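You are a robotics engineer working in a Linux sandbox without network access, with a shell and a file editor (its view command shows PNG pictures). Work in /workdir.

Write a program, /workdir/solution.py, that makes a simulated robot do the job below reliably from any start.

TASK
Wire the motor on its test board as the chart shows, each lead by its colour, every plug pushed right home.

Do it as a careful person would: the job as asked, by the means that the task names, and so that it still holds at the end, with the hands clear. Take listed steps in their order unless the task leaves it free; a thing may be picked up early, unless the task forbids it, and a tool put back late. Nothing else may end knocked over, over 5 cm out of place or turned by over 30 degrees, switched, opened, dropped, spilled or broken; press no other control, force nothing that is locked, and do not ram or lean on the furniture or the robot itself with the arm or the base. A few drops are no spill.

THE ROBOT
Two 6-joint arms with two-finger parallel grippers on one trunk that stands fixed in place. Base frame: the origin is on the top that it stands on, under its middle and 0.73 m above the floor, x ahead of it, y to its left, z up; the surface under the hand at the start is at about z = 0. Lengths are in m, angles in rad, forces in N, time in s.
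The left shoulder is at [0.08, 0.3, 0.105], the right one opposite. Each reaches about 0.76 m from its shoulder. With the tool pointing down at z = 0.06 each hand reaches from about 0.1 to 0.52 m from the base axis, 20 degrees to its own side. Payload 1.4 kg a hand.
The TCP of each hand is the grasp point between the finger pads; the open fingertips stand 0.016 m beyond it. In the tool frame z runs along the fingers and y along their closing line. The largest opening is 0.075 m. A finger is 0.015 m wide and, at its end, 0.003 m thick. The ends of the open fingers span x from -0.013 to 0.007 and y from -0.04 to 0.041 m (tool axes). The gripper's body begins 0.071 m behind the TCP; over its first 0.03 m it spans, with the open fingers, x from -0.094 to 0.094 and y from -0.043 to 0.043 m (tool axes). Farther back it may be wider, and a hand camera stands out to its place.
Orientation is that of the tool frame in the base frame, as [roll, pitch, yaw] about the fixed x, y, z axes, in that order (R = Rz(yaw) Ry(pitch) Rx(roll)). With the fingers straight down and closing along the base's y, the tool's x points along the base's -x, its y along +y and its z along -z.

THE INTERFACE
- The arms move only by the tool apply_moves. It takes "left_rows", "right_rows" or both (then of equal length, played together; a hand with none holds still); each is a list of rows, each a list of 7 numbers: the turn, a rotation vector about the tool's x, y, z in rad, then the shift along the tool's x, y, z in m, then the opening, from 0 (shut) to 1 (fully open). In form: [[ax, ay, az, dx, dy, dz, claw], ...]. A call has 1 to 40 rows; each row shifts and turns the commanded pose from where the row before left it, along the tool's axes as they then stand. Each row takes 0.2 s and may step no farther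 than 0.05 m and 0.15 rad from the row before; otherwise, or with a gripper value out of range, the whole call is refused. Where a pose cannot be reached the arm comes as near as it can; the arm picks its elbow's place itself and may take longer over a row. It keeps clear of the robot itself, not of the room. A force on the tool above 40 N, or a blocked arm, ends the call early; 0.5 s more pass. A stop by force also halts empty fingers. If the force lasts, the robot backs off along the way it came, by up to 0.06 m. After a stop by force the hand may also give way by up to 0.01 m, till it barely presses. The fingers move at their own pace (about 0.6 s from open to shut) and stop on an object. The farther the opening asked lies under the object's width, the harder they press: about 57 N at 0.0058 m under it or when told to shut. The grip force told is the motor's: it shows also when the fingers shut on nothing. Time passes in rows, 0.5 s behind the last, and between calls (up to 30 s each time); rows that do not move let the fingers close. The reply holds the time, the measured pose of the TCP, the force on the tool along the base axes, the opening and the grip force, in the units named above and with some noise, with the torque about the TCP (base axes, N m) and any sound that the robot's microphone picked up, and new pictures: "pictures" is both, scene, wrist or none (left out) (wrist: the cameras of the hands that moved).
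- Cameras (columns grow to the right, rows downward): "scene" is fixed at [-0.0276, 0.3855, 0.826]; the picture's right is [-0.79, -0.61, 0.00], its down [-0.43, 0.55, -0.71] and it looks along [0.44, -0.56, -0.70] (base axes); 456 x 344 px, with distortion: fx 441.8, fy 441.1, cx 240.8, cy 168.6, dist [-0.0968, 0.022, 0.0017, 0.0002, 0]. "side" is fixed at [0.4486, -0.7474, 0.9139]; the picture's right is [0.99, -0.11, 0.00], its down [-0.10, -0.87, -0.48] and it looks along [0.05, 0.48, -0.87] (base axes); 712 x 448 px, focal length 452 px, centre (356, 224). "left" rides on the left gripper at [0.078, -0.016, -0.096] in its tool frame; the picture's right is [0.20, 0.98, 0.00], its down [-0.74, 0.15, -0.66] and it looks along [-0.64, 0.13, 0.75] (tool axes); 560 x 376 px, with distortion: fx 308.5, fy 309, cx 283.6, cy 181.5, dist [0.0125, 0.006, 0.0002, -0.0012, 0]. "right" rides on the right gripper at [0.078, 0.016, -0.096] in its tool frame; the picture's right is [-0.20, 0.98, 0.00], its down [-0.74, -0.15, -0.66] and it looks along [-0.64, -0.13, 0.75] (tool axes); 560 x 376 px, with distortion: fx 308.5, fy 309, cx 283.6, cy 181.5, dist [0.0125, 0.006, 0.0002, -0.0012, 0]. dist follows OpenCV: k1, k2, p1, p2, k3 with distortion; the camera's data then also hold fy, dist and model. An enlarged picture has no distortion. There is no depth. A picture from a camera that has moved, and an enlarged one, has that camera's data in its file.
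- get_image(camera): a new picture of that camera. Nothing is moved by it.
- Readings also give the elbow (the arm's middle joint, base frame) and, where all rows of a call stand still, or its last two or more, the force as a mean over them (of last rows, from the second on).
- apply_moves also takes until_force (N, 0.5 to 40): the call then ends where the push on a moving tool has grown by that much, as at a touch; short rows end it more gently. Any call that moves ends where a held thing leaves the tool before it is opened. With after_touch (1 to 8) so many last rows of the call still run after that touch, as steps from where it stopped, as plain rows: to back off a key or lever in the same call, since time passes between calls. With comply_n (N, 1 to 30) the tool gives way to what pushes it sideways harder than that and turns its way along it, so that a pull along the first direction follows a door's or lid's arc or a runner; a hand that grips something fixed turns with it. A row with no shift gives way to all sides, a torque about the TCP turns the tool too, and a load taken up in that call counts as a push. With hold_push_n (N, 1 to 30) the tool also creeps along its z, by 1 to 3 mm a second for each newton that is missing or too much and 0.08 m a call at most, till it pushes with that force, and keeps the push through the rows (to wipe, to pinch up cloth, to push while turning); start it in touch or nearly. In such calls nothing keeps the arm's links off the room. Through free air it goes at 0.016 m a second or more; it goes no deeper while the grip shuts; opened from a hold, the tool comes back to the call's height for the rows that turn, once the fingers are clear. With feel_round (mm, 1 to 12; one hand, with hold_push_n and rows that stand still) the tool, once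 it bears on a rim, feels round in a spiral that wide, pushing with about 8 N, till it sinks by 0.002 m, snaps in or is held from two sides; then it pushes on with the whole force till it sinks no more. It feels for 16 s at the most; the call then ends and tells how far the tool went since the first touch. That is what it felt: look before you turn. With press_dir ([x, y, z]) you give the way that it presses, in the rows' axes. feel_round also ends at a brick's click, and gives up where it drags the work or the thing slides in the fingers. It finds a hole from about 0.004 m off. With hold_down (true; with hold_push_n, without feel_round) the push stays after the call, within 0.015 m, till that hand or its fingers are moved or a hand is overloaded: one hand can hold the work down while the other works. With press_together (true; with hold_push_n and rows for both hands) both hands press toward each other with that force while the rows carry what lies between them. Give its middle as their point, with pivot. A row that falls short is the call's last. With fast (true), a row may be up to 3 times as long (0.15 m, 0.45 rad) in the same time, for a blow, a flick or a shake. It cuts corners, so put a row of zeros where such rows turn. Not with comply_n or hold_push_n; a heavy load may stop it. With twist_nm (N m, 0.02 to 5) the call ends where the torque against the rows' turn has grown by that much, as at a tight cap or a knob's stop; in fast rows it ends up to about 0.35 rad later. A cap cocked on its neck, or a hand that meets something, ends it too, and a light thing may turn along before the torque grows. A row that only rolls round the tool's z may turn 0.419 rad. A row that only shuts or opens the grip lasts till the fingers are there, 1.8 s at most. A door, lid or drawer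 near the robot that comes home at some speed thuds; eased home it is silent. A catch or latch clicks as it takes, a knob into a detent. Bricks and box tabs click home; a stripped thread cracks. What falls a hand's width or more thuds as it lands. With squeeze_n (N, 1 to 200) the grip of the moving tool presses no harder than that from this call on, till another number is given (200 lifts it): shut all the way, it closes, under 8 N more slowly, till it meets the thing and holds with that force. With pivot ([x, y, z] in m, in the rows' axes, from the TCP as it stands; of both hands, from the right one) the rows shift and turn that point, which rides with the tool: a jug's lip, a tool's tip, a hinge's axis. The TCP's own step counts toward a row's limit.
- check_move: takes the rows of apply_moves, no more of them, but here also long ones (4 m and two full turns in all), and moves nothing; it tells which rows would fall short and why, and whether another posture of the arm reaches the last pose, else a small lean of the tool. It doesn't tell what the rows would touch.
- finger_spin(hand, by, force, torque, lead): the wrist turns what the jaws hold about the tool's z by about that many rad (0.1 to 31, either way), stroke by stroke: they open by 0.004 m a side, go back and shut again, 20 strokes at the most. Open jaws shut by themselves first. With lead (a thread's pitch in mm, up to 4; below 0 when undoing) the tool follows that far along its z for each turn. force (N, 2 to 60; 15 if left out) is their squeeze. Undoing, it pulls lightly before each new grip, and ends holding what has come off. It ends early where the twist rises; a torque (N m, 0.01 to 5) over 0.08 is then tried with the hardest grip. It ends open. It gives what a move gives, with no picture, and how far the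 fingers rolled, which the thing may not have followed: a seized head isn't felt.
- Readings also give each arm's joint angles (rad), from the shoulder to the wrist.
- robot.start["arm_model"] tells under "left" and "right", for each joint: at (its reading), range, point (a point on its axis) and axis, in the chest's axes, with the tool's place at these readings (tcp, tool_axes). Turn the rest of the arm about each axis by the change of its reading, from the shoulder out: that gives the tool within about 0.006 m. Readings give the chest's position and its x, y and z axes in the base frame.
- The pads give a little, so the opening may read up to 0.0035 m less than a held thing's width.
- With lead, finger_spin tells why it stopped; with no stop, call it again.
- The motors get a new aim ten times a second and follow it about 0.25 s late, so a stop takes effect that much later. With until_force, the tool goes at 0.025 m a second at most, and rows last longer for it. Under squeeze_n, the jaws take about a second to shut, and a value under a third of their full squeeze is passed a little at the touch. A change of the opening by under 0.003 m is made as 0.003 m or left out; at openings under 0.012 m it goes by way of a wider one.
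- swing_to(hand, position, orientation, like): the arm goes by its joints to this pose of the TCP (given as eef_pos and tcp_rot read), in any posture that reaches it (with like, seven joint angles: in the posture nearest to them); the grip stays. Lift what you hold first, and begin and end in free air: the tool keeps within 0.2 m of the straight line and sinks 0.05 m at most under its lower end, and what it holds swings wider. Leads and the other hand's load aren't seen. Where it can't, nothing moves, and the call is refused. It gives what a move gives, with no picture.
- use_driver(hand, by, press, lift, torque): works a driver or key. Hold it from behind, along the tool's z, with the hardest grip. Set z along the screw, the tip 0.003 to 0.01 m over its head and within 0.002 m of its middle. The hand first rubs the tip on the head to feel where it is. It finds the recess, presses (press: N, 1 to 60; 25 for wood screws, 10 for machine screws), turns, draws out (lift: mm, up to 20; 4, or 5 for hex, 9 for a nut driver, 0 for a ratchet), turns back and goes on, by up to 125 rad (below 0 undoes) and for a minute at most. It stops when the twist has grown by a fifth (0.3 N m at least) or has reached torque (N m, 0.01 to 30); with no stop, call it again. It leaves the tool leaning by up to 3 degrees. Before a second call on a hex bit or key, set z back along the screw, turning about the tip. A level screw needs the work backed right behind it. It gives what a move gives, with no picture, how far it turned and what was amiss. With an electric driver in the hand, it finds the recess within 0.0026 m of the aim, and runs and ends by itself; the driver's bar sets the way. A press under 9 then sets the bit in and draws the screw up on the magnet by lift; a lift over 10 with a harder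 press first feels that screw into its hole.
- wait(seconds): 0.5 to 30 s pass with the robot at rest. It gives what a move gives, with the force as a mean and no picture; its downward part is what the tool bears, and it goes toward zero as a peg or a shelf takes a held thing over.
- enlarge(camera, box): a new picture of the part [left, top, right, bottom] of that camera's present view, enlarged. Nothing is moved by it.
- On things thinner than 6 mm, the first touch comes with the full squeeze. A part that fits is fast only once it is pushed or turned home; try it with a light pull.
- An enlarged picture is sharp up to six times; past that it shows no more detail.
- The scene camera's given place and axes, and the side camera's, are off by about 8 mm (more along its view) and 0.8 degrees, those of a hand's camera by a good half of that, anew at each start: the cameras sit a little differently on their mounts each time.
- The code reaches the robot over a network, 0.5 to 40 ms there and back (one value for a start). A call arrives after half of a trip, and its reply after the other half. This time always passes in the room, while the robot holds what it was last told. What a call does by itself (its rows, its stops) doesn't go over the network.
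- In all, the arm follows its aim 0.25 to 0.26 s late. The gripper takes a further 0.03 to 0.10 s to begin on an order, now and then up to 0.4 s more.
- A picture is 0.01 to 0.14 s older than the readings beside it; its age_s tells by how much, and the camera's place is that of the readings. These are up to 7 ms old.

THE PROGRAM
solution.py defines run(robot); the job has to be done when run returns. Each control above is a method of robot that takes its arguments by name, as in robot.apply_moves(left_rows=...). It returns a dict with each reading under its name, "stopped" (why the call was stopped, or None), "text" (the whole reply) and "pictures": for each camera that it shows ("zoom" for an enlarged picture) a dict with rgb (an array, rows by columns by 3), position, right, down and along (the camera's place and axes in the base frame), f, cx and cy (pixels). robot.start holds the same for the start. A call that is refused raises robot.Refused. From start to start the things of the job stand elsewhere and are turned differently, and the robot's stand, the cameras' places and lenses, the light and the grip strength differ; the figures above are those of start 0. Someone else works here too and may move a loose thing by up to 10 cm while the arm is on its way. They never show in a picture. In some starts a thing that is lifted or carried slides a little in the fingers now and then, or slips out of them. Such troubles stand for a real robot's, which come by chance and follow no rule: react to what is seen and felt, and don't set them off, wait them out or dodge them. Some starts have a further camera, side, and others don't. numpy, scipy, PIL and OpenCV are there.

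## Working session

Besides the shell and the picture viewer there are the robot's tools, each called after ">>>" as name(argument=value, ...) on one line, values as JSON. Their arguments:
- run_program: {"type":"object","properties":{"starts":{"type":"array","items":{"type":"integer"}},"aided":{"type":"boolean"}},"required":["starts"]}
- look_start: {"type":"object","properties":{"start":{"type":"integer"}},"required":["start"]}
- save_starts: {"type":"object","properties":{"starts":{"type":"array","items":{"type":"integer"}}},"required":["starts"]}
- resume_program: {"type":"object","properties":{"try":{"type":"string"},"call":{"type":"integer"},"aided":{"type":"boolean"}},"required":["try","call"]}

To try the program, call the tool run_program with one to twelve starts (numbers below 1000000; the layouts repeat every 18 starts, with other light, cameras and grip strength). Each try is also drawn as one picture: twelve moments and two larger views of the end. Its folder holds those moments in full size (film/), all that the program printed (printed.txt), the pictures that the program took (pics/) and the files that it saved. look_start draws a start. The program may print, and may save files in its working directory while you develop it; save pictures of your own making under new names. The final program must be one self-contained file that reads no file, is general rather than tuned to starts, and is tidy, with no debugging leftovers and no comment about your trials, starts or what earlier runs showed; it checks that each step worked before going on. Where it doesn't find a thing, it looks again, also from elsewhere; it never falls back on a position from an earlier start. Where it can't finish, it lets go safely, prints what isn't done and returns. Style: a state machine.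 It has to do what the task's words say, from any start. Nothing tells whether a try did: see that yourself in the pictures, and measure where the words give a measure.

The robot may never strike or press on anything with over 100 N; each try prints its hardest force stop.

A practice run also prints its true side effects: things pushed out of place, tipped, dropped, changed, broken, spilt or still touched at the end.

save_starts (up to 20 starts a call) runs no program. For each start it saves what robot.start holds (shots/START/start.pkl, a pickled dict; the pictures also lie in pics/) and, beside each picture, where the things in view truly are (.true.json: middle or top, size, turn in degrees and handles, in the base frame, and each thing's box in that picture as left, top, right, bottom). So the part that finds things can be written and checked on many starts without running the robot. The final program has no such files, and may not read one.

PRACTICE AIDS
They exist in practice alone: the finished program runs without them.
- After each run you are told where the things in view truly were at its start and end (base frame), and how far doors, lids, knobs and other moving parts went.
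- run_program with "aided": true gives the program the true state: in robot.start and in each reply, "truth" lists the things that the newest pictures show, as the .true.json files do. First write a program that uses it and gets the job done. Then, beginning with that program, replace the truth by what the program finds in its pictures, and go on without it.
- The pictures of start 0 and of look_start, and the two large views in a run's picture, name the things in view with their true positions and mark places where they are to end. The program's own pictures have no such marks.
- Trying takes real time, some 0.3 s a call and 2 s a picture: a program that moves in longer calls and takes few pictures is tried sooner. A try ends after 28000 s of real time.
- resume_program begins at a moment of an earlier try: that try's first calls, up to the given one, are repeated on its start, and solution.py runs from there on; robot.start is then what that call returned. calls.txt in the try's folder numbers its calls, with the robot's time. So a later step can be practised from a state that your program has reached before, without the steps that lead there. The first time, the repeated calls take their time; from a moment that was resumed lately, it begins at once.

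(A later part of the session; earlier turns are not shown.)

```bash
cd /workdir; cat s/g_plugs.py s/d_room.py; cat w/dev.py
```

```text
# --------------------------------------------------------------- the plugs
# The plug's side, from the pin's tip to the cable: how far back, and the radius there.
PROFILE = np.array([(0, 1), (2.5, 1.9), (16.8, 1.9), (16.8, 5.5), (17.3, 6), (44.7, 6), (46.8, 4.5), (46.8, 3.8), (54.8, 2.6)]) / 1000
PIN_RADIUS, PIN_LENGTH, BODY_RADIUS, MIDDLE = .002, .0168, .006, .0315


def spots(along, across, outline=0):
    return np.array([(a, b, 0, outline) for a in along for b in across]) / 1000


# What a plug looks like: whether gold or its own colour is meant, marks as plug_points takes them, and a weight.
LOOSE_PATTERN = [(False, spots([20, 24, 28, 32, 36, 40, 43], [-4, 0, 4]), 1.), (False, spots([50, 53, 57, 61], [0]), .4),
                 (True, spots([3, 6, 9], [0]), .4), (False, spots([21, 28, 35, 42], [-8.5, 8.5]), -.6),
                 (False, spots([12, 14], [-4.5, 4.5], 4.5), -.6), (False, spots([51, 55], [-5.5, 5.5], -3), -.4)]
HELD_PATTERN = [(False, spots([20, 23, 26, 32], [-4.5, 0, 4.5]), 1.), (True, spots([-3, -6], [0]), -.7), (True, spots([2, 5, 8], [0]), .3),
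                (False, spots([17.5], [-3, 3], 4), .4), (False, spots([15], [-4, 4], 4.5), -.5), (False, spots([20, 23, 26], [-7.5, 7.5]), -.5)]


class Plug:
    """A plug by its pin's tip and its direction toward that tip."""

    def __init__(self, tip, axis, score=0.):
        self.tip, self.axis, self.score = np.asarray(tip, float), unit(axis), score

    def at(self, back):
        return self.tip - np.multiply.outer(back, self.axis)

    def moved(self, T):
        return Plug(ap(T, self.tip), self.axis @ T[:3, :3].T, self.score)


def plug_points(tip, axis, marks):
    """Points of plugs seen from the origin. A mark is: back from the tip, across the view, toward the camera, toward the tip's outline."""
    across = unit(np.cross(axis, tip))[..., None, :]
    tip, axis = tip[..., None, :], axis[..., None, :]
    middle = tip - marks[:, :1] * axis
    away = np.sign((middle * axis).sum(-1, keepdims=True))
    return middle + marks[:, 1:2] * across + (marks[:, 2:3] + away * marks[:, 3:]) * np.cross(axis, across)


def plug_edges(profile=PROFILE):
    """Marks on the plug's outline and ridges, each with a second one a little way along its edge."""
    tip, nose, root, front, shoulder, taper, rear, cone, end = profile
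    pairs = []
    for a, b, count in ((nose, root, 5), (shoulder, taper, 14), (cone, end, 4)):
        pairs += [[(*(a + (t + dt) * (b - a)) * [1, side], 0, 0) for dt in (0, .02)] for t in np.linspace(.12, .85, count) for side in (-1, 1)]
    for (s, r), angles in ((front, (22, 35, 45, 55, 62, 118, 125, 135, 145, 158)), (tip, (60, 75, 90, 105, 120))):
        pairs += [[(s, r * np.cos(a), 0, r * np.sin(a)) for a in rad([b, b + 3])] for b in angles]
    for (s, r), angles in ((taper, range(45, 136, 15)), (rear, range(45, 136, 15)), (end, (65, 90, 115))):
        pairs += [[(s, r * np.cos(a), r * np.sin(a), 0) for a in rad([b, b + 3])] for b in angles]
    return np.swapaxes(pairs, 0, 1)


def colour_maps(rgb, colour, blur):
    return [cv2.GaussianBlur(likeness(rgb, name), (0, 0), blur) for name in (colour, 'gold')]


def match_plugs(view, maps, guesses, pattern):
    """How well the colours of a picture bear out each of many plugs, given in the camera's axes."""
    tips, axes = np.reshape(guesses.tip, (-1, 3)), np.reshape(guesses.axis, (-1, 3))
    return sum(weight * np.nan_to_num(view.sample(view.project(plug_points(tips, axes, marks)), maps[int(gold)])).mean(1)
               for gold, marks, weight in pattern)


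def find_loose(view, colour, supports, screens):
    """Plugs of a colour that seem to lie level on the table or the `supports` and not behind the `screens`; the best first."""
    maps, eye = colour_maps(view.rgb, colour, .7), view.T[:3, 3]
    depth = cv2.distanceTransform((maps[0] > .5).astype(np.uint8), cv2.DIST_L2, 5)
    rows, columns = np.nonzero((depth >= 2.5) & (depth > ndi.maximum_filter(depth, 5) - .7))
    if not len(rows):
        return []
    rays = view.rays(np.c_[columns, rows])
    girth = depth[rows, columns] / view.f[0] * eye[2] / np.maximum(-rays[:, 2], 1e-3) * (rays @ view.T[:3, 2]) ** 1.5 / BODY_RADIUS
    rays = rays[(girth > .55) & (girth < 2.5) & (rays[:, 2] < -.2)]
    rays = rays[::1 + len(rays) // 500]
    hits = cast(eye, rays, np.r_[supports, screens])
    middles = (hits + rays * BODY_RADIUS / rays[:, 2:])[(distances(screens, hits) > .002) & (np.linalg.norm(hits - eye, axis=1) < .7)]
    if not len(middles):
        return []

    def match(middles, yaws):
        middles, yaws = np.repeat(middles, len(yaws), 0), np.tile(yaws, len(middles))
        axes = np.c_[np.cos(yaws), np.sin(yaws), 0 * yaws]
        guesses = Plug(middles + MIDDLE * axes, axes)
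        guesses.score = match_plugs(view, maps, guesses.moved(inv(view.T)), LOOSE_PATTERN)
        return guesses

    rough, plugs = match(middles, rad(np.arange(0, 360, 10))), []
    free = rough.score > .7
    while free.any() and len(plugs) < 5:
        i = np.argmax(rough.score * free)
        middle = rough.at(MIDDLE)[i]
        near = grid(-.006, .0061, -.002, .0021, .001, 0).reshape(-1, 3) @ rotv(UP * bearing(rough.axis[i])).T
        fine = match(middle + near, bearing(rough.axis[i]) + rad(np.arange(-8, 9, 2)))
        best = fine.score > fine.score.max() - .02
        unmistakable = colour != 'white' and middle[0] > 0 and distances(supports, middle[None])[0] > .02
        plugs.append(Plug(fine.tip[best].mean(0), fine.axis[best].mean(0), fine.score.max() + .22 * unmistakable))
        free &= np.linalg.norm(np.cross(rough.at(MIDDLE) - middle, rough.axis[i]), axis=1) + \
            np.maximum(np.abs((rough.at(MIDDLE) - middle) @ rough.axis[i]) - .025, 0) > .008
    return sorted(plugs, key=lambda plug: -plug.score)


def trace_plug(view, images, plug, marks, reach):
    """Near each mark the edge that the images share: its pixel, its normal and how distinct it is."""
    uv, beside = (view.project(plug_points(plug.tip, plug.axis, m)) for m in marks)
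    normal = unit(beside - uv) @ [[0, 1], [-1, 0]]
    offsets = np.arange(-reach - 2, reach + 2, .5)
    slopes = [np.nan_to_num(np.linalg.norm(np.gradient(view.sample(uv[:, None] + normal[:, None] * offsets[:, None], image), axis=1), axis=2))
              for image in images]
    slope = np.sum(slopes, 0)
    shared = np.sqrt(np.minimum(slopes, .3)).mean(0) * (1 - .4 * (offsets / reach) ** 2) * (slope == ndi.maximum_filter1d(slope, 5, axis=1))
    near = shared[:, 3:-3].argmax(1)[:, None] + np.arange(7)
    mass = np.take_along_axis(slope, near, 1) ** 3 + 1e-12
    return uv + normal * ((mass * offsets[near]).sum(1) / mass.sum(1))[:, None], normal, ramp(shared.max(1), .15, .35)


def slide_plug(view, images, plug, marks):
    """The plug moved along its axis to where the images show the most of its edges."""
    tips = plug.at(np.arange(-.006, .006, .0002))
    uv, beside = (view.project(plug_points(tips, plug.axis + 0 * tips, m)) for m in marks)
    step = 1.5 * unit(beside - uv) @ [[0, 1], [-1, 0]]
    slopes = [np.linalg.norm(view.sample(uv + step, image) - view.sample(uv - step, image), axis=2) for image in images]
    return Plug(tips[np.sqrt(np.minimum(np.nan_to_num(slopes), 1.5)).mean((0, 2)).argmax()], plug.axis)


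def fit_plug(view, images, plug, marks, penalty, worth=None):
    """Fit a plug, in the camera's axes, to the edges of the images. Its score is the share of the marks that agree."""
    for k, reach in enumerate(view.f[0] / np.linalg.norm(plug.tip) * np.array([.003, .002, .0013, .0008, .0005])):
        if k == 1:
            plug = slide_plug(view, images, plug, marks)
        found, normal, weight = trace_plug(view, images, plug, marks, reach)

        def misses(x):
            guess = Plug(plug.tip + x[:3], plug.axis + x[3:])
            off = ((view.project(plug_points(guess.tip, guess.axis, marks[0])) - found) * normal).sum(1) / (.13 * reach)
            return np.r_[weight * np.sign(off) * np.sqrt(np.log1p(off ** 2)), penalty(guess), x[3:] @ plug.axis / .01]

        fit = least_squares(misses, np.zeros(6), x_scale=[.001] * 3 + [.02] * 3, method='lm', ftol=1e-3)
        plug = Plug(plug.tip + fit.x[:3], plug.axis + fit.x[3:])
    off = ((view.project(plug_points(plug.tip, plug.axis, marks[0])) - found) * normal).sum(1)
    plug.score = np.average(weight / (1 + (off / .6) ** 2), weights=worth) - .01 * np.sum(np.square(penalty(plug)))
    return plug


def edge_image(view):
    return np.sqrt(cv2.GaussianBlur(view.whole, (0, 0), .7) + 4)


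def fit_loose(view, rough):
    """A loose plug's full pose from its outline in an enlarged picture."""
    def penalty(plug):
        plug = plug.moved(view.T)
        off = np.array([(plug.at(MIDDLE) - rough.at(MIDDLE))[2] / .003, plug.axis[2] / .06])
        return np.r_[1.5 * np.sign(off) * np.sqrt(np.log1p(off ** 2)), np.cross(plug.axis, rough.axis)[2] / .2]

    image, middle, fits = np.sqrt(cv2.GaussianBlur(view.rgb, (0, 0), .7) + 4), rough.at(MIDDLE), []
    ray = unit(middle - view.T[:3, 3])
    for pitch, nearer in ((0, 0), (0, .012), (.3, .006), (-.3, .006)):
        axis = unit(rough.axis + pitch * UP)
        start = Plug(middle - nearer * ray + MIDDLE * axis, axis)
        fits.append(fit_plug(view, [image], start.moved(inv(view.T)), plug_edges(), penalty).moved(view.T))
    return max(fits, key=lambda plug: plug.score)


def fit_standing(view, colour, home):
    """How far a plug stands out of its socket, where it would be `home`, and how well the picture bears that out."""
    home, marks = home.moved(inv(view.T)), plug_edges()
    image = np.sqrt(cv2.GaussianBlur(view.rgb, (0, 0), .7) + 4)

    def penalty(plug):
        return np.r_[np.cross(plug.tip - home.tip, home.axis) / .0003, np.cross(plug.axis, home.axis) / .008]

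    plug = max((fit_plug(view, [image], Plug(home.at(out), home.axis), marks[:, marks[0, :, 0] > PIN_LENGTH - 1e-4], penalty)
                for out in (0, .004, .01)), key=lambda plug: plug.score)
    tint = match_plugs(view, colour_maps(view.rgb, colour, 2), plug, LOOSE_PATTERN[:1])[0]
    return (home.tip - plug.tip) @ home.axis, plug.score * ramp(tint, .2, .5)


GRIP_POINT = np.array([-.003, 0, .01])


def grip_angle(plug):
    """How far a held plug is turned from the fingers' line toward the camera."""
    return np.arctan2(plug.axis[0], plug.axis[2])


def find_held(views, mount, colour, expected, turns):
    """The plug between the fingers, in the tool's axes, from views of one and the same part of the camera's picture.

    It is looked for as `expected`, and turned from that by each of the `turns`."""
    view, images = views[0], [edge_image(view) for view in views]
    maps = np.mean([colour_maps(view.whole, colour, 2) for view in views], 0)
    ahead, y, off = np.reshape(np.meshgrid(np.arange(.024, .05, .001), np.linspace(-.002, .002, 7), np.linspace(-.004, .004, 3)), (3, -1, 1))

    def penalty(plug):
        plug = plug.moved(mount)
        return [plug.at(.035)[1] / .0015, plug.axis[1] / .025, (np.cross(plug.tip - GRIP_POINT, plug.axis)[1] - .002) / .004,
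                (grip_angle(plug) - grip_angle(expected)) / rad(20)]

    starts = [expected.moved(inv(mount))]
    for angle in grip_angle(expected) + np.array(turns):
        axis = np.array([np.sin(angle), 0, np.cos(angle)])
        guesses = Plug(GRIP_POINT + ahead * axis + y * [0, 1, 0] + off * np.cross([0, 1, 0], axis), axis + 0 * y).moved(inv(mount))
        starts.append(Plug(guesses.tip[match_plugs(view, maps, guesses, HELD_PATTERN).argmax()], guesses.axis[0]))
    fits, marks = [], plug_edges()
    back, across, _, outline = marks[0].T
    worth = np.select([back < .001, outline > 0, back < .035], [3, 2, 1], .2)
    fingertips = view.project(ap(inv(mount), (FINGERTIP + [0, .005, 0]) * [(1, -1, 1), (1, 1, 1)]))
    for plug in starts:
        uv = view.project(plug_points(plug.tip, plug.axis, marks[0]))
        free = (np.abs(across) < .0058) | (uv[:, 1] < np.interp(uv[:, 0], *fingertips.T) - 3)
        plug = fit_plug(view, images, plug, marks[:, free], penalty, worth[free])
        plug.score = .7 * plug.score + .3 * match_plugs(view, maps, plug, HELD_PATTERN)[0]
        fits.append(plug.moved(mount))
    DBG[:] = fits  #D
    return max(fits, key=lambda plug: plug.score)
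DBG = []  #D


# ---------------------------------------------------------------- the room
CHART_SIZE, CHART_LEAN = (.42, .3), rad(30)
CHART_FACE = twist([0, 0, .005, np.pi / 2 - CHART_LEAN, 0, 0])
FINGER = np.array([(.002, .002, .012, .004), (-.004, .004, -.002, .008), (-.003, .008, -.022, .011), (-.024, .006, -.025, .008),
                   (-.008, .014, -.05, .015), (-.034, .008, -.035, .009), (-.045, .01, -.045, .012), (-.075, .012, -.06, .015)])
PALM = np.array([(x, y, -.088, .02) for x in (-.075, -.045, -.01) for y in (-.025, .025)] +
                [(-.044, 0, -.125, .035), (-.044, 0, -.17, .035), (.035, 0, -.125, .012), (.06, 0, -.11, .014)])


def solid(T, box, top, bottom=0., rounding=0.):
    """An upright box in the frame T, with its sides swollen by `rounding`."""
    low, high = np.array([box[0], box[2], bottom]), np.array([box[1], box[3], top])
    return np.r_[inv(T @ frame(p=(low + high) / 2))[:3].ravel(), (high - low) / 2, rounding]


def post(T, at, radius, top):
    return solid(T, (at[0], at[0], at[1], at[1]), top, rounding=radius)


def cube(at, half):
    return solid(frame(p=at), (-half, half, -half, half), half, -half)


def board_solids(B):
    return [solid(B, PLATE, .018), solid(B, MAINS, .047), solid(B, (-.048, .06, .03, .11), .097), solid(B, (-.072, -.04, .065, .075), .062),
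            post(B, (.125, .067), .017, .087)] + [solid(B, block, TOP) for block in BLOCKS]


def chart_solids(C):
    half = CHART_SIZE[0] / 2
    return [solid(C @ CHART_FACE, (-half, half, 0, CHART_SIZE[1]), 0, -.01), solid(C, (-half, half, 0, .195), .008),
            solid(C, (-half + .03, half - .03, .08, .195), .14)]


def distances(solids, P):
    """From each point to the nearest solid."""
    M = solids[:, :12].reshape(-1, 3, 4)
    d = np.maximum(np.abs(M[:, :, :3] @ P.T + M[:, :, 3:]) - solids[:, 12:15, None], 0)
    return np.hypot(np.maximum(np.hypot(d[:, 0], d[:, 1]) - solids[:, 15:], 0), d[:, 2]).min(0, initial=np.inf)


def cast(eye, rays, solids):
    """Where rays that point downward meet the solids or the table."""
    P = eye + 0 * rays
    for _ in range(50):
        P = P + rays * np.minimum(distances(solids, P), P[:, 2] / -rays[:, 2])[:, None]
    return P


def fingers(gap):
    """Balls (place and radius) that stand for the two fingers, tip first."""
    one = FINGER + [0, gap / 2, 0, 0]
    return np.stack([one, one * [1, -1, 1, 1]], 1).reshape(-1, 4)


# ======================= DEV ONLY
import pickle,time,traceback,re
STOP=7;LIMIT=2500;CALLS=[];AIMS=[]
np.set_printoptions(precision=3,suppress=True,linewidth=190)
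LOG=open('log.txt','w');REC=[];LAST=[None];TROUBLES=[];FILM=[0]
def P(*a): print(*a,file=LOG,flush=True)
def save(): pickle.dump(REC,open('log.pkl','wb'));pickle.dump((CALLS,AIMS),open('calls.pkl','wb'))
_send=Arm.send
def _send2(self,*a,**k):
    r=_send(self,*a,**k);self.aim is None or AIMS.append((self.robot.calls,self.aim.copy(),self.read.copy(),self.spring.copy(),self.lag.copy()));return r
Arm.send=_send2
def slim(v):
    d=dict(v.__dict__);d['mask']=np.isnan(v.rgb[...,0]);d['whole']=v.whole.astype('u1');del d['rgb'];return d
_look=Arm.look
def _look2(self,*a,**k):
    LAST[0]=_look(self,*a,**k);return LAST[0]
Arm.look=_look2
def keep(tag,job,**k):
    a=job.arm;REC.append(dict(tag=tag,v=slim(LAST[0]),mount=a.mount,T=a.T,span=a.span,B=job.B,C=job.C,colour=getattr(job,'colour',None),socket=getattr(job,'socket',None),seated=dict(job.seated),hand=a.hand,**k))
def film(job,half=.48):
    r=job.robot;cam='side' if 'side' in r.start['pictures'] and job.worker.hand=='right' else 'scene'
    v=View(r.start['pictures'][cam]);pt=ap(job.B,[0,0,.05]);u,w=v.pixels(pt);h=min(v.f[0]*half/np.linalg.norm(pt-v.T[:3,3]),v.size[0]/2);H=h*2/3
    u=np.clip(u,h,v.size[0]-h);w=np.clip(w,H,v.size[1]-H)
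    im=np.asarray(r.enlarge(camera=cam,box=[int(u-h),int(w-H),int(u+h),int(w+H)])['pictures']['zoom']['rgb']).astype('u1')
    import sys
    REC.append(dict(tag='film',im=im,text=f"{FILM[0]} {sys._getframe(1).f_code.co_name} {getattr(job,'socket','')}"));FILM[0]+=1
class Counted:
    def __init__(s,r): s.r=r;s.calls=0;s.start=r.start;s.Refused=r.Refused
    def __getattr__(s,n):
        f=getattr(s.r,n)
        def g(**k):
            s.calls+=1;r=f(**k)
            if n not in('get_image','enlarge','check_move'):
                odd=[l for l in r['text'].split('\n') if l.split(':')[0] not in r]
                CALLS.append((s.calls,n,{a:(len(b) if 'rows' in a else b) for a,b in k.items()},odd,{a:b for a,b in r.items() if a not in('text','pictures')}))
            return r
        return g
_run=run
def run(robot):
    try:_run(Counted(robot))
    except Exception:P(traceback.format_exc())
    finally:P('cpu',time.process_time());save()
```

```bash
cd /workdir; cat w/lib.py; cat w/f.py; cat w/odd.py; cat w/g2.py; ls runs | tail -8; ls runs/049; cat s/b_view.py; df -h /workdir | tail -1
```

```text
import glob,pickle,json,sys,os,time
sys.path.insert(0,'/workdir/w')
for f in sorted(glob.glob('/workdir/s/*.py')):exec(compile(open(f).read(),f,'exec'))
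from mont import tile
np.set_printoptions(precision=4,suppress=True,linewidth=170)
def truth(s,name):
    out=[]
    for f in glob.glob(f'/workdir/shots/{s}/pics/*.true.json'):
        for t in json.load(open(f))['things']:
            if t['name']==name and all(t['centre']!=o['centre'] for o in out):out.append(t)
    return out
def bgr(v): return np.ascontiguousarray(np.clip(np.nan_to_num(v.rgb if hasattr(v,'rgb') else v),0,255)[...,::-1].astype('u1'))
def dots(im,uv,c,r=1):
    for u in np.reshape(uv,(-1,2)):
        if np.abs(u).max()<3000:cv2.circle(im,tuple((u*16).astype(int)),r*16,c,-1,cv2.LINE_AA,4)
def show(ims,cols,s=1,name='/workdir/w/a.png'):
    cv2.imwrite(name,tile([cv2.resize(i,None,fx=s,fy=s,interpolation=cv2.INTER_AREA if s<1 else cv2.INTER_CUBIC) for i in ims],cols))
def fat(d):
    v=View.__new__(View);v.__dict__.update(d);v.whole=d['whole'].astype('f4');v.rgb=np.where(d['mask'][...,None],np.float32(np.nan),v.whole);return v
def last(): return sorted(glob.glob('/workdir/runs/*'))[-1]
def load(d=None): return pickle.load(open((d or last())+'/log.pkl','rb'))
def label(im,t): cv2.putText(im,str(t),(4,18),0,.6,(0,255,255),2);return im
# f.py run tag(s) cols scale [first [count]]
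exec(open('/workdir/w/lib.py').read())
a=sys.argv;d=last() if a[1]=='-' else sorted(glob.glob(f'/workdir/runs/{a[1]}*'))[0];R=[r for r in load(d) if r['tag'] in a[2].split(',')]
sel=list(enumerate(R))
if len(a)>5:
    sel=[sel[int(i)] for i in a[5].split(',') if i] if ',' in a[5] else sel[int(a[5]):][:int(a[6]) if len(a)>6 else 99]
ims=[]
for n,r in sel:
    if 'im' in r:ims.append(label(np.ascontiguousarray(r['im'][...,::-1]),r['text']));continue
    v=fat(r['v']);im=bgr(v.whole)
    for c,ps in r.get('loose',{}).items():
        for tip,ax,sc in ps:
            uv=v.pixels(np.array([tip,tip-.055*ax]));dots(im,uv[0],(0,255,255),2);dots(im,uv[1],(255,0,255),2);cv2.putText(im,f'{c[:2]}{sc:.1f}',tuple(uv[1].astype(int)),0,.45,(0,255,255),1)
    if 'held' in r:
        p=Plug(*r['held']).moved(inv(r['mount']));dots(im,v.project(plug_points(p.tip,p.axis,plug_edges()[0])),(0,255,255))
    if 'fit' in r:
        p=Plug(*r['fit']).moved(inv(v.T));dots(im,v.project(plug_points(p.tip,p.axis,plug_edges()[0])),(0,255,255))
    if r.get('CB') is not None:dots(im,v.project(ap(r['CB'],EDGE)),(255,0,255))
    ims.append(label(im,f"{n} {r['tag']} {r['socket']}"))
print(d,len(R));show(ims,int(a[3]),float(a[4]))
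import sys,glob,re
for d in sorted(glob.glob(f'/workdir/runs/{sys.argv[1]}*')):
    try:L=open(d+'/log.txt').read().split('\n')
    except Exception as e:print(d,e);continue
    st='';out=[];n={}
    for l in L:
        w=l.split()
        if not w:continue
        if 'call' in w and not l.startswith(' '):
            st=f"{w[0]} {w[-3]}@{w[-1]}";n[w[0]]=n.get(w[0],0)+1
            if w[0] in('reseat','unplug'):out.append(st.upper())
        if w[0]=='cal':out.append(f'cal {w[1][0]} {w[2]} {w[3]} {w[4]}')
        if w[0]=='chart':out.append(f"chart {w[1]} {'None' if 'None' in l else ''}")
        if w[0] in('TROUBLE','Traceback') or 'Error' in w[0]:out.append(f'[{st}: {l[8:70] if w[0]=="TROUBLE" else l[:90]}]')
        if w[0] in('MISS','ASTRAY'):out.append(f'{w[0]}({st})')
        if w[0]=='press' and l.startswith(' ') and '*' not in l:out.append(f'NOSNAP({st})')
        if w[0]=='out' and (float(w[2])>1.3 or float(w[3])<.45):out.append(f'out({st}:{w[1]} {w[2]} {w[3]})')
        if w[0]=='held' and float(w[-1])<.75:out.append(f'weak({st} {w[-1]})')
    print(d[14:],st,'|',' '.join(f'{k}{n.get(k,0)}' for k in('pick','hoist','lay','rear','enter','release')),'|',' '.join(out))
import sys,glob,re
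d=sorted(glob.glob(f'/workdir/runs/{sys.argv[1]}*'))[0];rg=list(zip(*[iter(map(int,sys.argv[2:]))]*2));c=0;last=''
for l in open(d+'/log.txt'):
    m=re.search(r' call (\d+)$',l)
    if m:c=int(m.group(1))
    if any(a<=c<=b for a,b in rg) and not re.match(r'  (ASTRAY)|choose|plan ',l):
        l=re.sub(r'(\.\d)\d+(?=[^\n]*\])',r'\1',l) if l.startswith('  lying') or l.startswith('  gap') else l
        l=re.sub(r' +',' ',l.rstrip())[:130]
        if l[:8]!=' why lef' or last[:8]!=l[:8]:print(l)
        last=l
049_start29
049_start31
049_start34
049_start36
049_start46
049_start53
050_start0
051_start1


# ---------------------------------------------------------------- pictures
class View:
    """One picture with its lens data and the camera's pose T (x right, y down, z along the view)."""

    def __init__(self, picture):
        self.rgb = self.whole = np.asarray(picture['rgb']).astype(np.float32)
        self.size = np.array(self.rgb.shape[1::-1])
        self.f = np.array([picture['f'], picture.get('fy', picture['f'])])
        self.centre = np.array([picture['cx'], picture['cy']])
        self.dist = np.array(picture.get('dist', np.zeros(5)), float)
        axes = np.c_[picture['right'], picture['down'], picture['along']]
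        self.T = frame(Rot.from_matrix(axes).as_matrix(), picture['position'])

    def project(self, P):
        """Pixels of points that are given in the camera's axes; far outside for those not ahead of it."""
        n = P[..., :2] / np.maximum(P[..., 2:], 1e-3)
        x, y = np.moveaxis(np.clip(n, -1.5, 1.5), -1, 0)
        r, (k1, k2, p1, p2, k3) = x * x + y * y, self.dist
        g = 1 + r * (k1 + r * (k2 + r * k3))
        bent = np.stack([x * g + 2 * p1 * x * y + p2 * (r + 2 * x * x), y * g + p1 * (r + 2 * y * y) + 2 * p2 * x * y], -1)
        return np.where(P[..., 2:] > .01, self.centre + self.f * bent, -1e3)

    def pixels(self, P):
        return self.project(ap(inv(self.T), P))

    def rays(self, uv):
        lens = np.array([[self.f[0], 0, self.centre[0]], [0, self.f[1], self.centre[1]], [0, 0, 1]])
        flat_points = cv2.undistortPoints(np.reshape(uv, (-1, 1, 2)).astype(float), lens, self.dist)[:, 0]
        return unit(np.c_[flat_points, np.ones(len(flat_points))]) @ self.T[:3, :3].T

    def hide(self, groups):
        """Blank what lies behind groups of balls (place in the camera's axes and radius)."""
        mask = np.zeros(self.rgb.shape[:2], np.uint8)
        for balls in groups:
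            rim = balls[:, None, :3] + balls[:, None, 3:] * np.array([heading(a) for a in np.arange(8) * np.pi / 4])
            cv2.fillConvexPoly(mask, cv2.convexHull(self.project(rim[rim[..., 2] > .01]).astype(np.int32)), 1)
        self.rgb = np.where(mask[..., None] > 0, np.float32(np.nan), self.whole)

    def holds(self, uv, margin=0):
        return ((uv >= margin) & (uv <= self.size - 1 - margin)).all(-1)

    def sample(self, uv, image=None):
        """Colours at a two-dimensional array of pixels; NaN outside the picture."""
        uv = uv.astype(np.float32)
        return cv2.remap(self.rgb if image is None else image, uv[..., 0], uv[..., 1], cv2.INTER_LINEAR,
                         borderMode=cv2.BORDER_CONSTANT, borderValue=(np.nan,) * 4)


def grid(x0, x1, y0, y1, step, z):
    X, Y = np.meshgrid(np.arange(x0, x1, step), np.arange(y0, y1, step))
    return np.stack([X, Y, np.full_like(X, z)], -1)


# hue and its width in degrees, and the range over which the colour's strength comes to count
TINTS = dict(red=(-3, 14, .35, .6), brown=(-38, 16, .12, .24), blue=(128, 16, .3, .5), green=(-138, 16, .52, .76),
             gold=(-70, 22, .08, .18), yellow=(-85, 18, .6, 1.), wood=(-25, 22, .2, .35))


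def likeness(rgb, colour):
    """How much each pixel looks like a colour, from 0 to 1."""
    rgb = np.nan_to_num(rgb)
    c, bright = np.log(rgb + 4), rgb.max(-1)
    a, b = c[..., 0] - c[..., 1] - .02, c[..., 2] - c[..., 1] + .06
    strength = np.hypot(a, b)
    if colour == 'white':
        return ramp(strength, .2, .1) * ramp(bright, 55, 85)
    hue, width, faint, full = TINTS[colour]
    like = ramp(np.abs(wrap(np.arctan2(b, a) - rad(hue))), rad(1.7 * width), rad(width)) * ramp(strength, faint, full)
    if colour == 'brown':
        like *= ramp(strength, 1.1, .9)
    if colour == 'gold':
        like *= ramp(bright, 45, 90)
    return like.astype(np.float32)
/dev/vda        252G   16G   66G  20% /ls: cannot access 'runs/049': No such file or directory
```

```bash
cd /workdir; cat s/c_board.py s/f_calib.py
```

```text
# --------------------------------------------------------------- the board
# Its own axes: x from the supply block to the capacitor's block, y from the sockets to the motor.
TOP, DISC = .05, .008
SOCKETS = dict(L=(-.1090, .0097), N=(-.1090, -.0354), PE=(-.1090, -.0805), U1=(-.0377, -.0354), U2=(-.0377, -.0805),
               E=(.0069, -.0805), Z1=(.0516, -.0354), Z2=(.0516, -.0805), C1=(.1258, -.0354), C2=(.1258, -.0805))
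BLOCKS = [(-.1561, -.0863, -.1054, .0449), (-.0608, .0742, -.1054, .0047), (.0977, .1544, -.1054, .0047)]
PLATE, MAINS = (-.165, .165, -.115, .115), (-.146, -.097, .062, .102)
HOLES = np.array([(x, y, TOP) for x, y in SOCKETS.values()])


def inside(P, box, margin=0.):
    return (P[..., 0] > box[0] - margin) & (P[..., 0] < box[1] + margin) & (P[..., 1] > box[2] - margin) & (P[..., 1] < box[3] + margin)


def search_board(view, step=.004):
    """The board's rough pose from its white blocks, yellow box and dark plate, and how well they match."""
    G = grid(-.15, .95, -.8, .8, step, TOP)
    top = view.sample(view.pixels(G), cv2.GaussianBlur(view.rgb, (0, 0), .7))
    bright = np.nan_to_num(top).min(-1)
    maps = [(likeness(top, 'white') * ramp(bright, 70, 130)).astype(np.float32), likeness(top, 'yellow'), likeness(top, 'wood')]
    T = grid(-.22, .2201, -.22, .2201, step, 0)
    best = (0, None)
    for yaw in rad(np.arange(0, 360, 4)):
        P = T @ rotv(UP * yaw)
        blocks = sum(inside(P, b) for b in BLOCKS) > 0
        rim = ~blocks & (sum(inside(P, b, .03) for b in BLOCKS) > 0)
        box, plate = inside(P, MAINS), inside(P, PLATE) & ~blocks
        masks = blocks / blocks.sum() - rim / rim.sum(), .4 * box / box.sum(), .6 * plate / plate.sum() - .6 * blocks / blocks.sum()
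        score = sum(cv2.filter2D(m, -1, k.astype(np.float32), borderType=cv2.BORDER_CONSTANT) for m, k in zip(maps, masks))
        i = np.unravel_index(score.argmax(), score.shape)
        if score[i] > best[0]:
            best = (score[i], flat(*G[i][:2], yaw))
    return best


def find_discs(view, CB, step=.0015):
    """Socket discs (dark in blue on a white block) near the board as expected, in the board's plane."""
    G = grid(-.24, .24, -.2, .12, step, TOP)
    top = view.sample(view.project(ap(CB, G)))
    blue = np.nan_to_num(top[..., 2])
    K = grid(-.012, .0121, -.012, .0121, step, 0)
    r, angle = np.hypot(K[..., 0], K[..., 1]), np.arctan2(K[..., 1], K[..., 0])

    def mean(mask):
        return cv2.filter2D(blue, -1, (mask / mask.sum()).astype(np.float32))

    sectors = [np.cos(angle - k * np.pi / 3) > .86 for k in range(6)]
    within = np.max([mean((r > .003) & (r < .0062) & s) for s in sectors], 0)
    around = np.sort([mean((r > .0095) & (r < .012) & s) for s in sectors], 0)[1]
    score = cv2.GaussianBlur((around - within) / (around + within + 20), (0, 0), 1.)
    peaks = (score == ndi.maximum_filter(score, 11)) & (score > .14)
    order = np.argsort(-score[peaks])[:16]
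    return G[peaks][order], cv2.blur(likeness(top, 'yellow'), (7, 7))[peaks][order] > .3


def match_discs(view, CB, slack):
    """Correct the board's pose before the camera by the discs seen; `slack` is how far off it may be."""
    found, yellow = find_discs(view, CB)
    seen, holes = found[:, :2] @ [1, 1j], HOLES[:, :2] @ [1, 1j]
    alike = np.array([name in ('PE', 'E') for name in SOCKETS])[:, None] == yellow
    pairs, best = np.argwhere(alike), (2.2, None)
    for n, (a, i) in enumerate(pairs):
        for b, j in pairs[n + 1:]:
            if a == b or i == j or abs(seen[i] - holes[a]) > 1.5 * slack:
                continue
            turn = (seen[j] - seen[i]) / (holes[b] - holes[a])
            if abs(turn - 1) > 4 * slack:
                continue
            miss = np.where(alike, np.abs((seen[i] + turn * (holes - holes[a]))[:, None] - seen), 1)
            score = np.clip(1 - (miss.min(1) / .012) ** 2, 0, 1).sum() - .5 * (abs(seen[i] - holes[a]) / slack) ** 2
            if score > best[0]:
                best = (score, miss)
    if best[1] is None:
        return None
    used = best[1].min(1) < .012
    rays = unit(ap(CB, found[best[1].argmin(1)[used]]))

    def misses(x):
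        P = ap(twist(x) @ CB, HOLES[used])
        return np.r_[np.cross(rays, P).ravel() / .001, x / (slack * np.array([.4, .4, .4, 1.6, 1.6, 1.6]))]

    return twist(least_squares(misses, np.zeros(6), loss='soft_l1', x_scale=.01).x) @ CB


def board_edges():
    """Points on the rims of discs and blocks, their normals toward the white side, and their socket or -1."""
    rows = []
    for k, hole in enumerate(HOLES):
        rows += [(hole + DISC * heading(a), heading(a), k) for a in np.arange(20) * np.pi / 10]
    for x0, x1, y0, y1 in BLOCKS:
        corners = np.array([(x0, y0, TOP), (x1, y0, TOP), (x1, y1, TOP), (x0, y1, TOP)]) - .0009 * UP
        for p, q in zip(corners, np.roll(corners, -1, 0)):
            count = int(np.linalg.norm(q - p) / .008)
            rows += [(p + (q - p) * (i + .5) / count, np.cross(UP, unit(q - p)), -1) for i in range(count)]
    return [np.array(column) for column in zip(*rows)]


EDGE, EDGE_NORMAL, EDGE_SOCKET = board_edges()


def steepest(profiles, places, width):
    """Where each profile rises most steeply, and its values on both sides of that place."""
    step, count = places[1] - places[0], len(places)
    w = max(1, int(round(width / step)))
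    slope = ndi.gaussian_filter1d(profiles, .6 * w, axis=1, order=1)
    i, n = slope[:, w + 1:-w - 1].argmax(1) + w + 1, np.arange(len(profiles))
    a, b, c = slope[n, i - 1], slope[n, i], slope[n, i + 1]
    where = places[i] + step * np.clip(.5 * (a - c) / np.minimum(a - 2 * b + c, -1e-6), -1, 1)
    return where, profiles[n, np.maximum(i - 2 * w, 0)], profiles[n, np.minimum(i + 2 * w, count - 1)]


def trace_edges(view, CB, reach):
    """How far each rim point lies off along its normal in the picture, and whether it is seen."""
    places = np.linspace(-reach - .0012, reach + .0012, 41)
    blue = view.sample(view.project(ap(CB, EDGE[:, None] + EDGE_NORMAL[:, None] * places[:, None])))[..., 2]
    seen = np.isfinite(blue).all(1)
    off, dark, light = steepest(np.nan_to_num(blue), places, .0008)
    contrast = (light - dark) / (light + dark + 10)
    seen &= contrast > np.where(EDGE_SOCKET >= 0, .2, .08)
    if seen.any():
        seen &= light > .5 * np.percentile(light[seen], 70)
    return off, seen


def fit_edges(view, CB, spread, reaches=(.004, .003, .002, .0015)):
    """Refine the board's pose before the camera; returns it, its covariance, and how much of each disc's rim agrees."""
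    prior, firm = CB, np.diag(1 / (spread * np.array([1, 1, 1, 4, 4, 4])) ** 2)
    for reach in reaches:
        off, seen = trace_edges(view, CB, reach)
        rays = ap(CB, EDGE + EDGE_NORMAL * off[:, None])[seen]
        for _ in range(5):
            P = ap(CB, EDGE[seen])
            planes = unit(np.cross(rays, np.cross(UP, EDGE_NORMAL[seen]) @ CB[:3, :3].T))
            miss, J = (P * planes).sum(1), np.c_[planes, np.cross(P, planes)]
            noise = np.maximum(.6 * P[:, 2] / view.f[0], .0002)
            weight = np.where(EDGE_SOCKET[seen] >= 0, 1, .3) / noise ** 2 / (1 + (miss / (noise * reach / .001)) ** 2) ** 2
            moved = CB @ inv(prior)
            pull = firm @ np.r_[moved[:3, 3], logr(moved[:3, :3])]
            covariance = np.linalg.inv(J.T @ (J * weight[:, None]) + firm)
            CB = twist(-covariance @ (J.T @ (weight * miss) + pull)) @ CB
    agreeing = EDGE_SOCKET[seen][np.abs(miss) < 1.5 * noise]
    return CB, covariance, np.bincount(agreeing[agreeing >= 0], minlength=len(HOLES)) / 20


# ------------------------------------------------------------- calibration
def find_fingertips(views, mount, gap):
    """Pixels of the two fingertips: they stay dark in all views while the background changes. None if unclear."""
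    bright = cv2.GaussianBlur(np.percentile([view.whole.max(-1) for view in views], 85, axis=0), (0, 0), .7)
    tips = []
    for side in (-1, 1):
        ends = (FINGERTIP + [(0, gap / 2, 0), (-.005, gap / 2 + .004, -.03)]) * [1, side, 1]
        (u, v), (_, low) = views[0].project(ap(inv(mount), ends)).astype(int)
        corner = np.maximum([u - 35, v - 28], 0)
        patch = bright[corner[1]:low + 6, corner[0]:u + 35]
        dark, light = np.percentile(patch[-12:], 15), np.median(patch[:6])
        labels = ndi.label(patch < min((dark + light) / 2, 1.5 * dark + 15))[0]
        if light < 1.5 * dark or not labels[-1].any():
            return None
        rows, columns = np.nonzero(labels == np.bincount(labels[-1][labels[-1] > 0]).argmax())
        if rows.min() < 2:
            return None
        tips.append(corner + [columns[rows <= rows.min() + 2].mean(), rows.min() - .5])
    return np.array(tips)


def calibrate(arm, sights, B, firmness):
    """Fit the joints' offsets, the links' sag, the camera's seat and the board's pose to the sights of the board."""
    views = [view for _, view, _, _ in sights]
    tips = find_fingertips(views, arm.given_mount, FULL_GAP) if len(sights) > 4 else None
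    spread = np.r_[.02, .01, .013, .045, .035, .045, .0003, .0005, .0005, .002, .005, .001, [.004] * 3, [.009] * 3, firmness, firmness, 3 * firmness]
    jitter = np.diag(np.array([.0006] * 3 + [.002] * 3) ** 2)
    whiten = [np.linalg.inv(np.linalg.cholesky(4 * covariance + jitter)) for _, _, _, covariance in sights]

    def misses(x):
        arm.offset, arm.sag, arm.mount = x[:6], SAG + x[6:12], arm.given_mount @ twist(x[12:18])
        out = []
        for (read, _, CB, _), W in zip(sights, whiten):
            D = inv(arm.pose(read + arm.error(read + arm.offset)) @ arm.mount) @ B @ flat(*x[18:]) @ inv(CB)
            out.append(W @ np.r_[D[:3, 3], logr(D[:3, :3])])
        if tips is not None:
            ends = (FINGERTIP + [0, FULL_GAP / 2, 0]) * [(1, -1, 1), (1, 1, 1)]
            out.append((views[0].project(ap(inv(arm.mount), ends)) - tips).ravel() / .8)
        out = np.concatenate(out)
        return np.r_[out / (1 + (out / 4) ** 2) ** .25, x / spread]

    x = least_squares(misses, np.zeros(21), x_scale=spread, ftol=1e-4).x
    return B @ flat(*x[18:]), np.sqrt(np.mean(misses(x)[:6 * len(sights)] ** 2)), tips is not None


# --------------------------------------------------------------- the chart
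COLOURS = ('brown', 'blue', 'green', 'red', 'white')
DOTS = np.c_[1.231 * HOLES[:, 0], .207 + 1.05 * HOLES[:, 1], np.zeros(len(HOLES))]


def chart_marks():
    """Points of the chart's face by what is printed there: dots, the legend's patches and bare paper."""
    ring = np.array([heading(a) for a in rad([-135, -45])])
    patches = [(u + du, .055, 0) for u in (-.16, -.08, 0, .08) for du in (-.033, .033)]
    paper = [(u, v, 0) for u in (-.203, .206) for v in (.02, .09, .15, .22)] + [(u, .077, 0) for u in np.arange(-.18, .19, .06)]
    return DOTS, np.array(patches), np.r_[paper, (DOTS[:, None] + .016 * ring).reshape(-1, 3)]


def search_chart(views, B):
    """The pose of the chart, which stands behind the board, and how well it matches."""
    maps = []
    for view in views:
        rgb = cv2.GaussianBlur(view.rgb, (0, 0), .8)
        level = np.nanpercentile(rgb.min(-1), 95)
        vivid = np.ptp(np.log(rgb + 8), axis=-1)
        paper = ramp(rgb.min(-1) / level, .45, .7) * ramp(vivid, .35, .2)
        near_paper = cv2.blur(np.nan_to_num(paper), (25, 25)) > .25
        maps.append([ramp(rgb.max(-1) / level, .6, .35) * near_paper, ramp(vivid, .35, .6) * near_paper, paper])
    best = np.array([0, .17, 0])
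    for steps, counts in (((.008, .008, .04), (16, 10, 8)), ((.002, .002, .008), (5, 5, 5))):
        guesses = best + (np.indices(2 * np.array(counts) + 1).reshape(3, -1).T - counts) * steps
        cos, sin = np.cos(guesses[:, 2:]), np.sin(guesses[:, 2:])
        score = 0
        for k, marks in enumerate(chart_marks()):
            x, y, z = ap(CHART_FACE, marks).T
            P = ap(B, np.stack([guesses[:, :1] + cos * x - sin * y, guesses[:, 1:2] + sin * x + cos * y, 0 * cos + z], -1))
            values = np.array([view.sample(view.pixels(P), m[k].astype(np.float32)) for view, m in zip(views, maps)])
            score = score + (np.nansum(values, 0) / (np.isfinite(values).sum(0) + .1)).mean(1) / 3
        best = guesses[score.argmax()]
    return score.max(), B @ flat(*best)


def read_chart(views, C):
    """For each colour the two sockets that its line joins on the chart; None if that is not plain to see."""
    around = np.array([(r * heading(a) + s * heading(a + np.pi / 2)) for a in np.arange(4) * np.pi / 2
                       for s in np.linspace(-.005, .005, 9) for r in (.012, .015, .018)])
    P = ap(C @ CHART_FACE, DOTS[:, None] + around)
    evidence = np.zeros((len(DOTS), 4))
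    for view in views:
        rgb = view.sample(view.pixels(P))
        lines = [likeness(rgb, colour).reshape(len(DOTS), -1, 3).mean(2).max(1) for colour in COLOURS[:4]]
        evidence = np.maximum(evidence, np.transpose(lines))
    wiring, left = {}, list(SOCKETS)
    for k, colour in enumerate(COLOURS[:4]):
        order = np.argsort(-evidence[:, k])
        wiring[colour] = [list(SOCKETS)[i] for i in order[:2]]
        if evidence[order[1], k] < evidence[order[2], k] + .25 or not set(wiring[colour]) <= set(left):
            return None
        left = [name for name in left if name not in wiring[colour]]
    return {**wiring, 'white': left}
```

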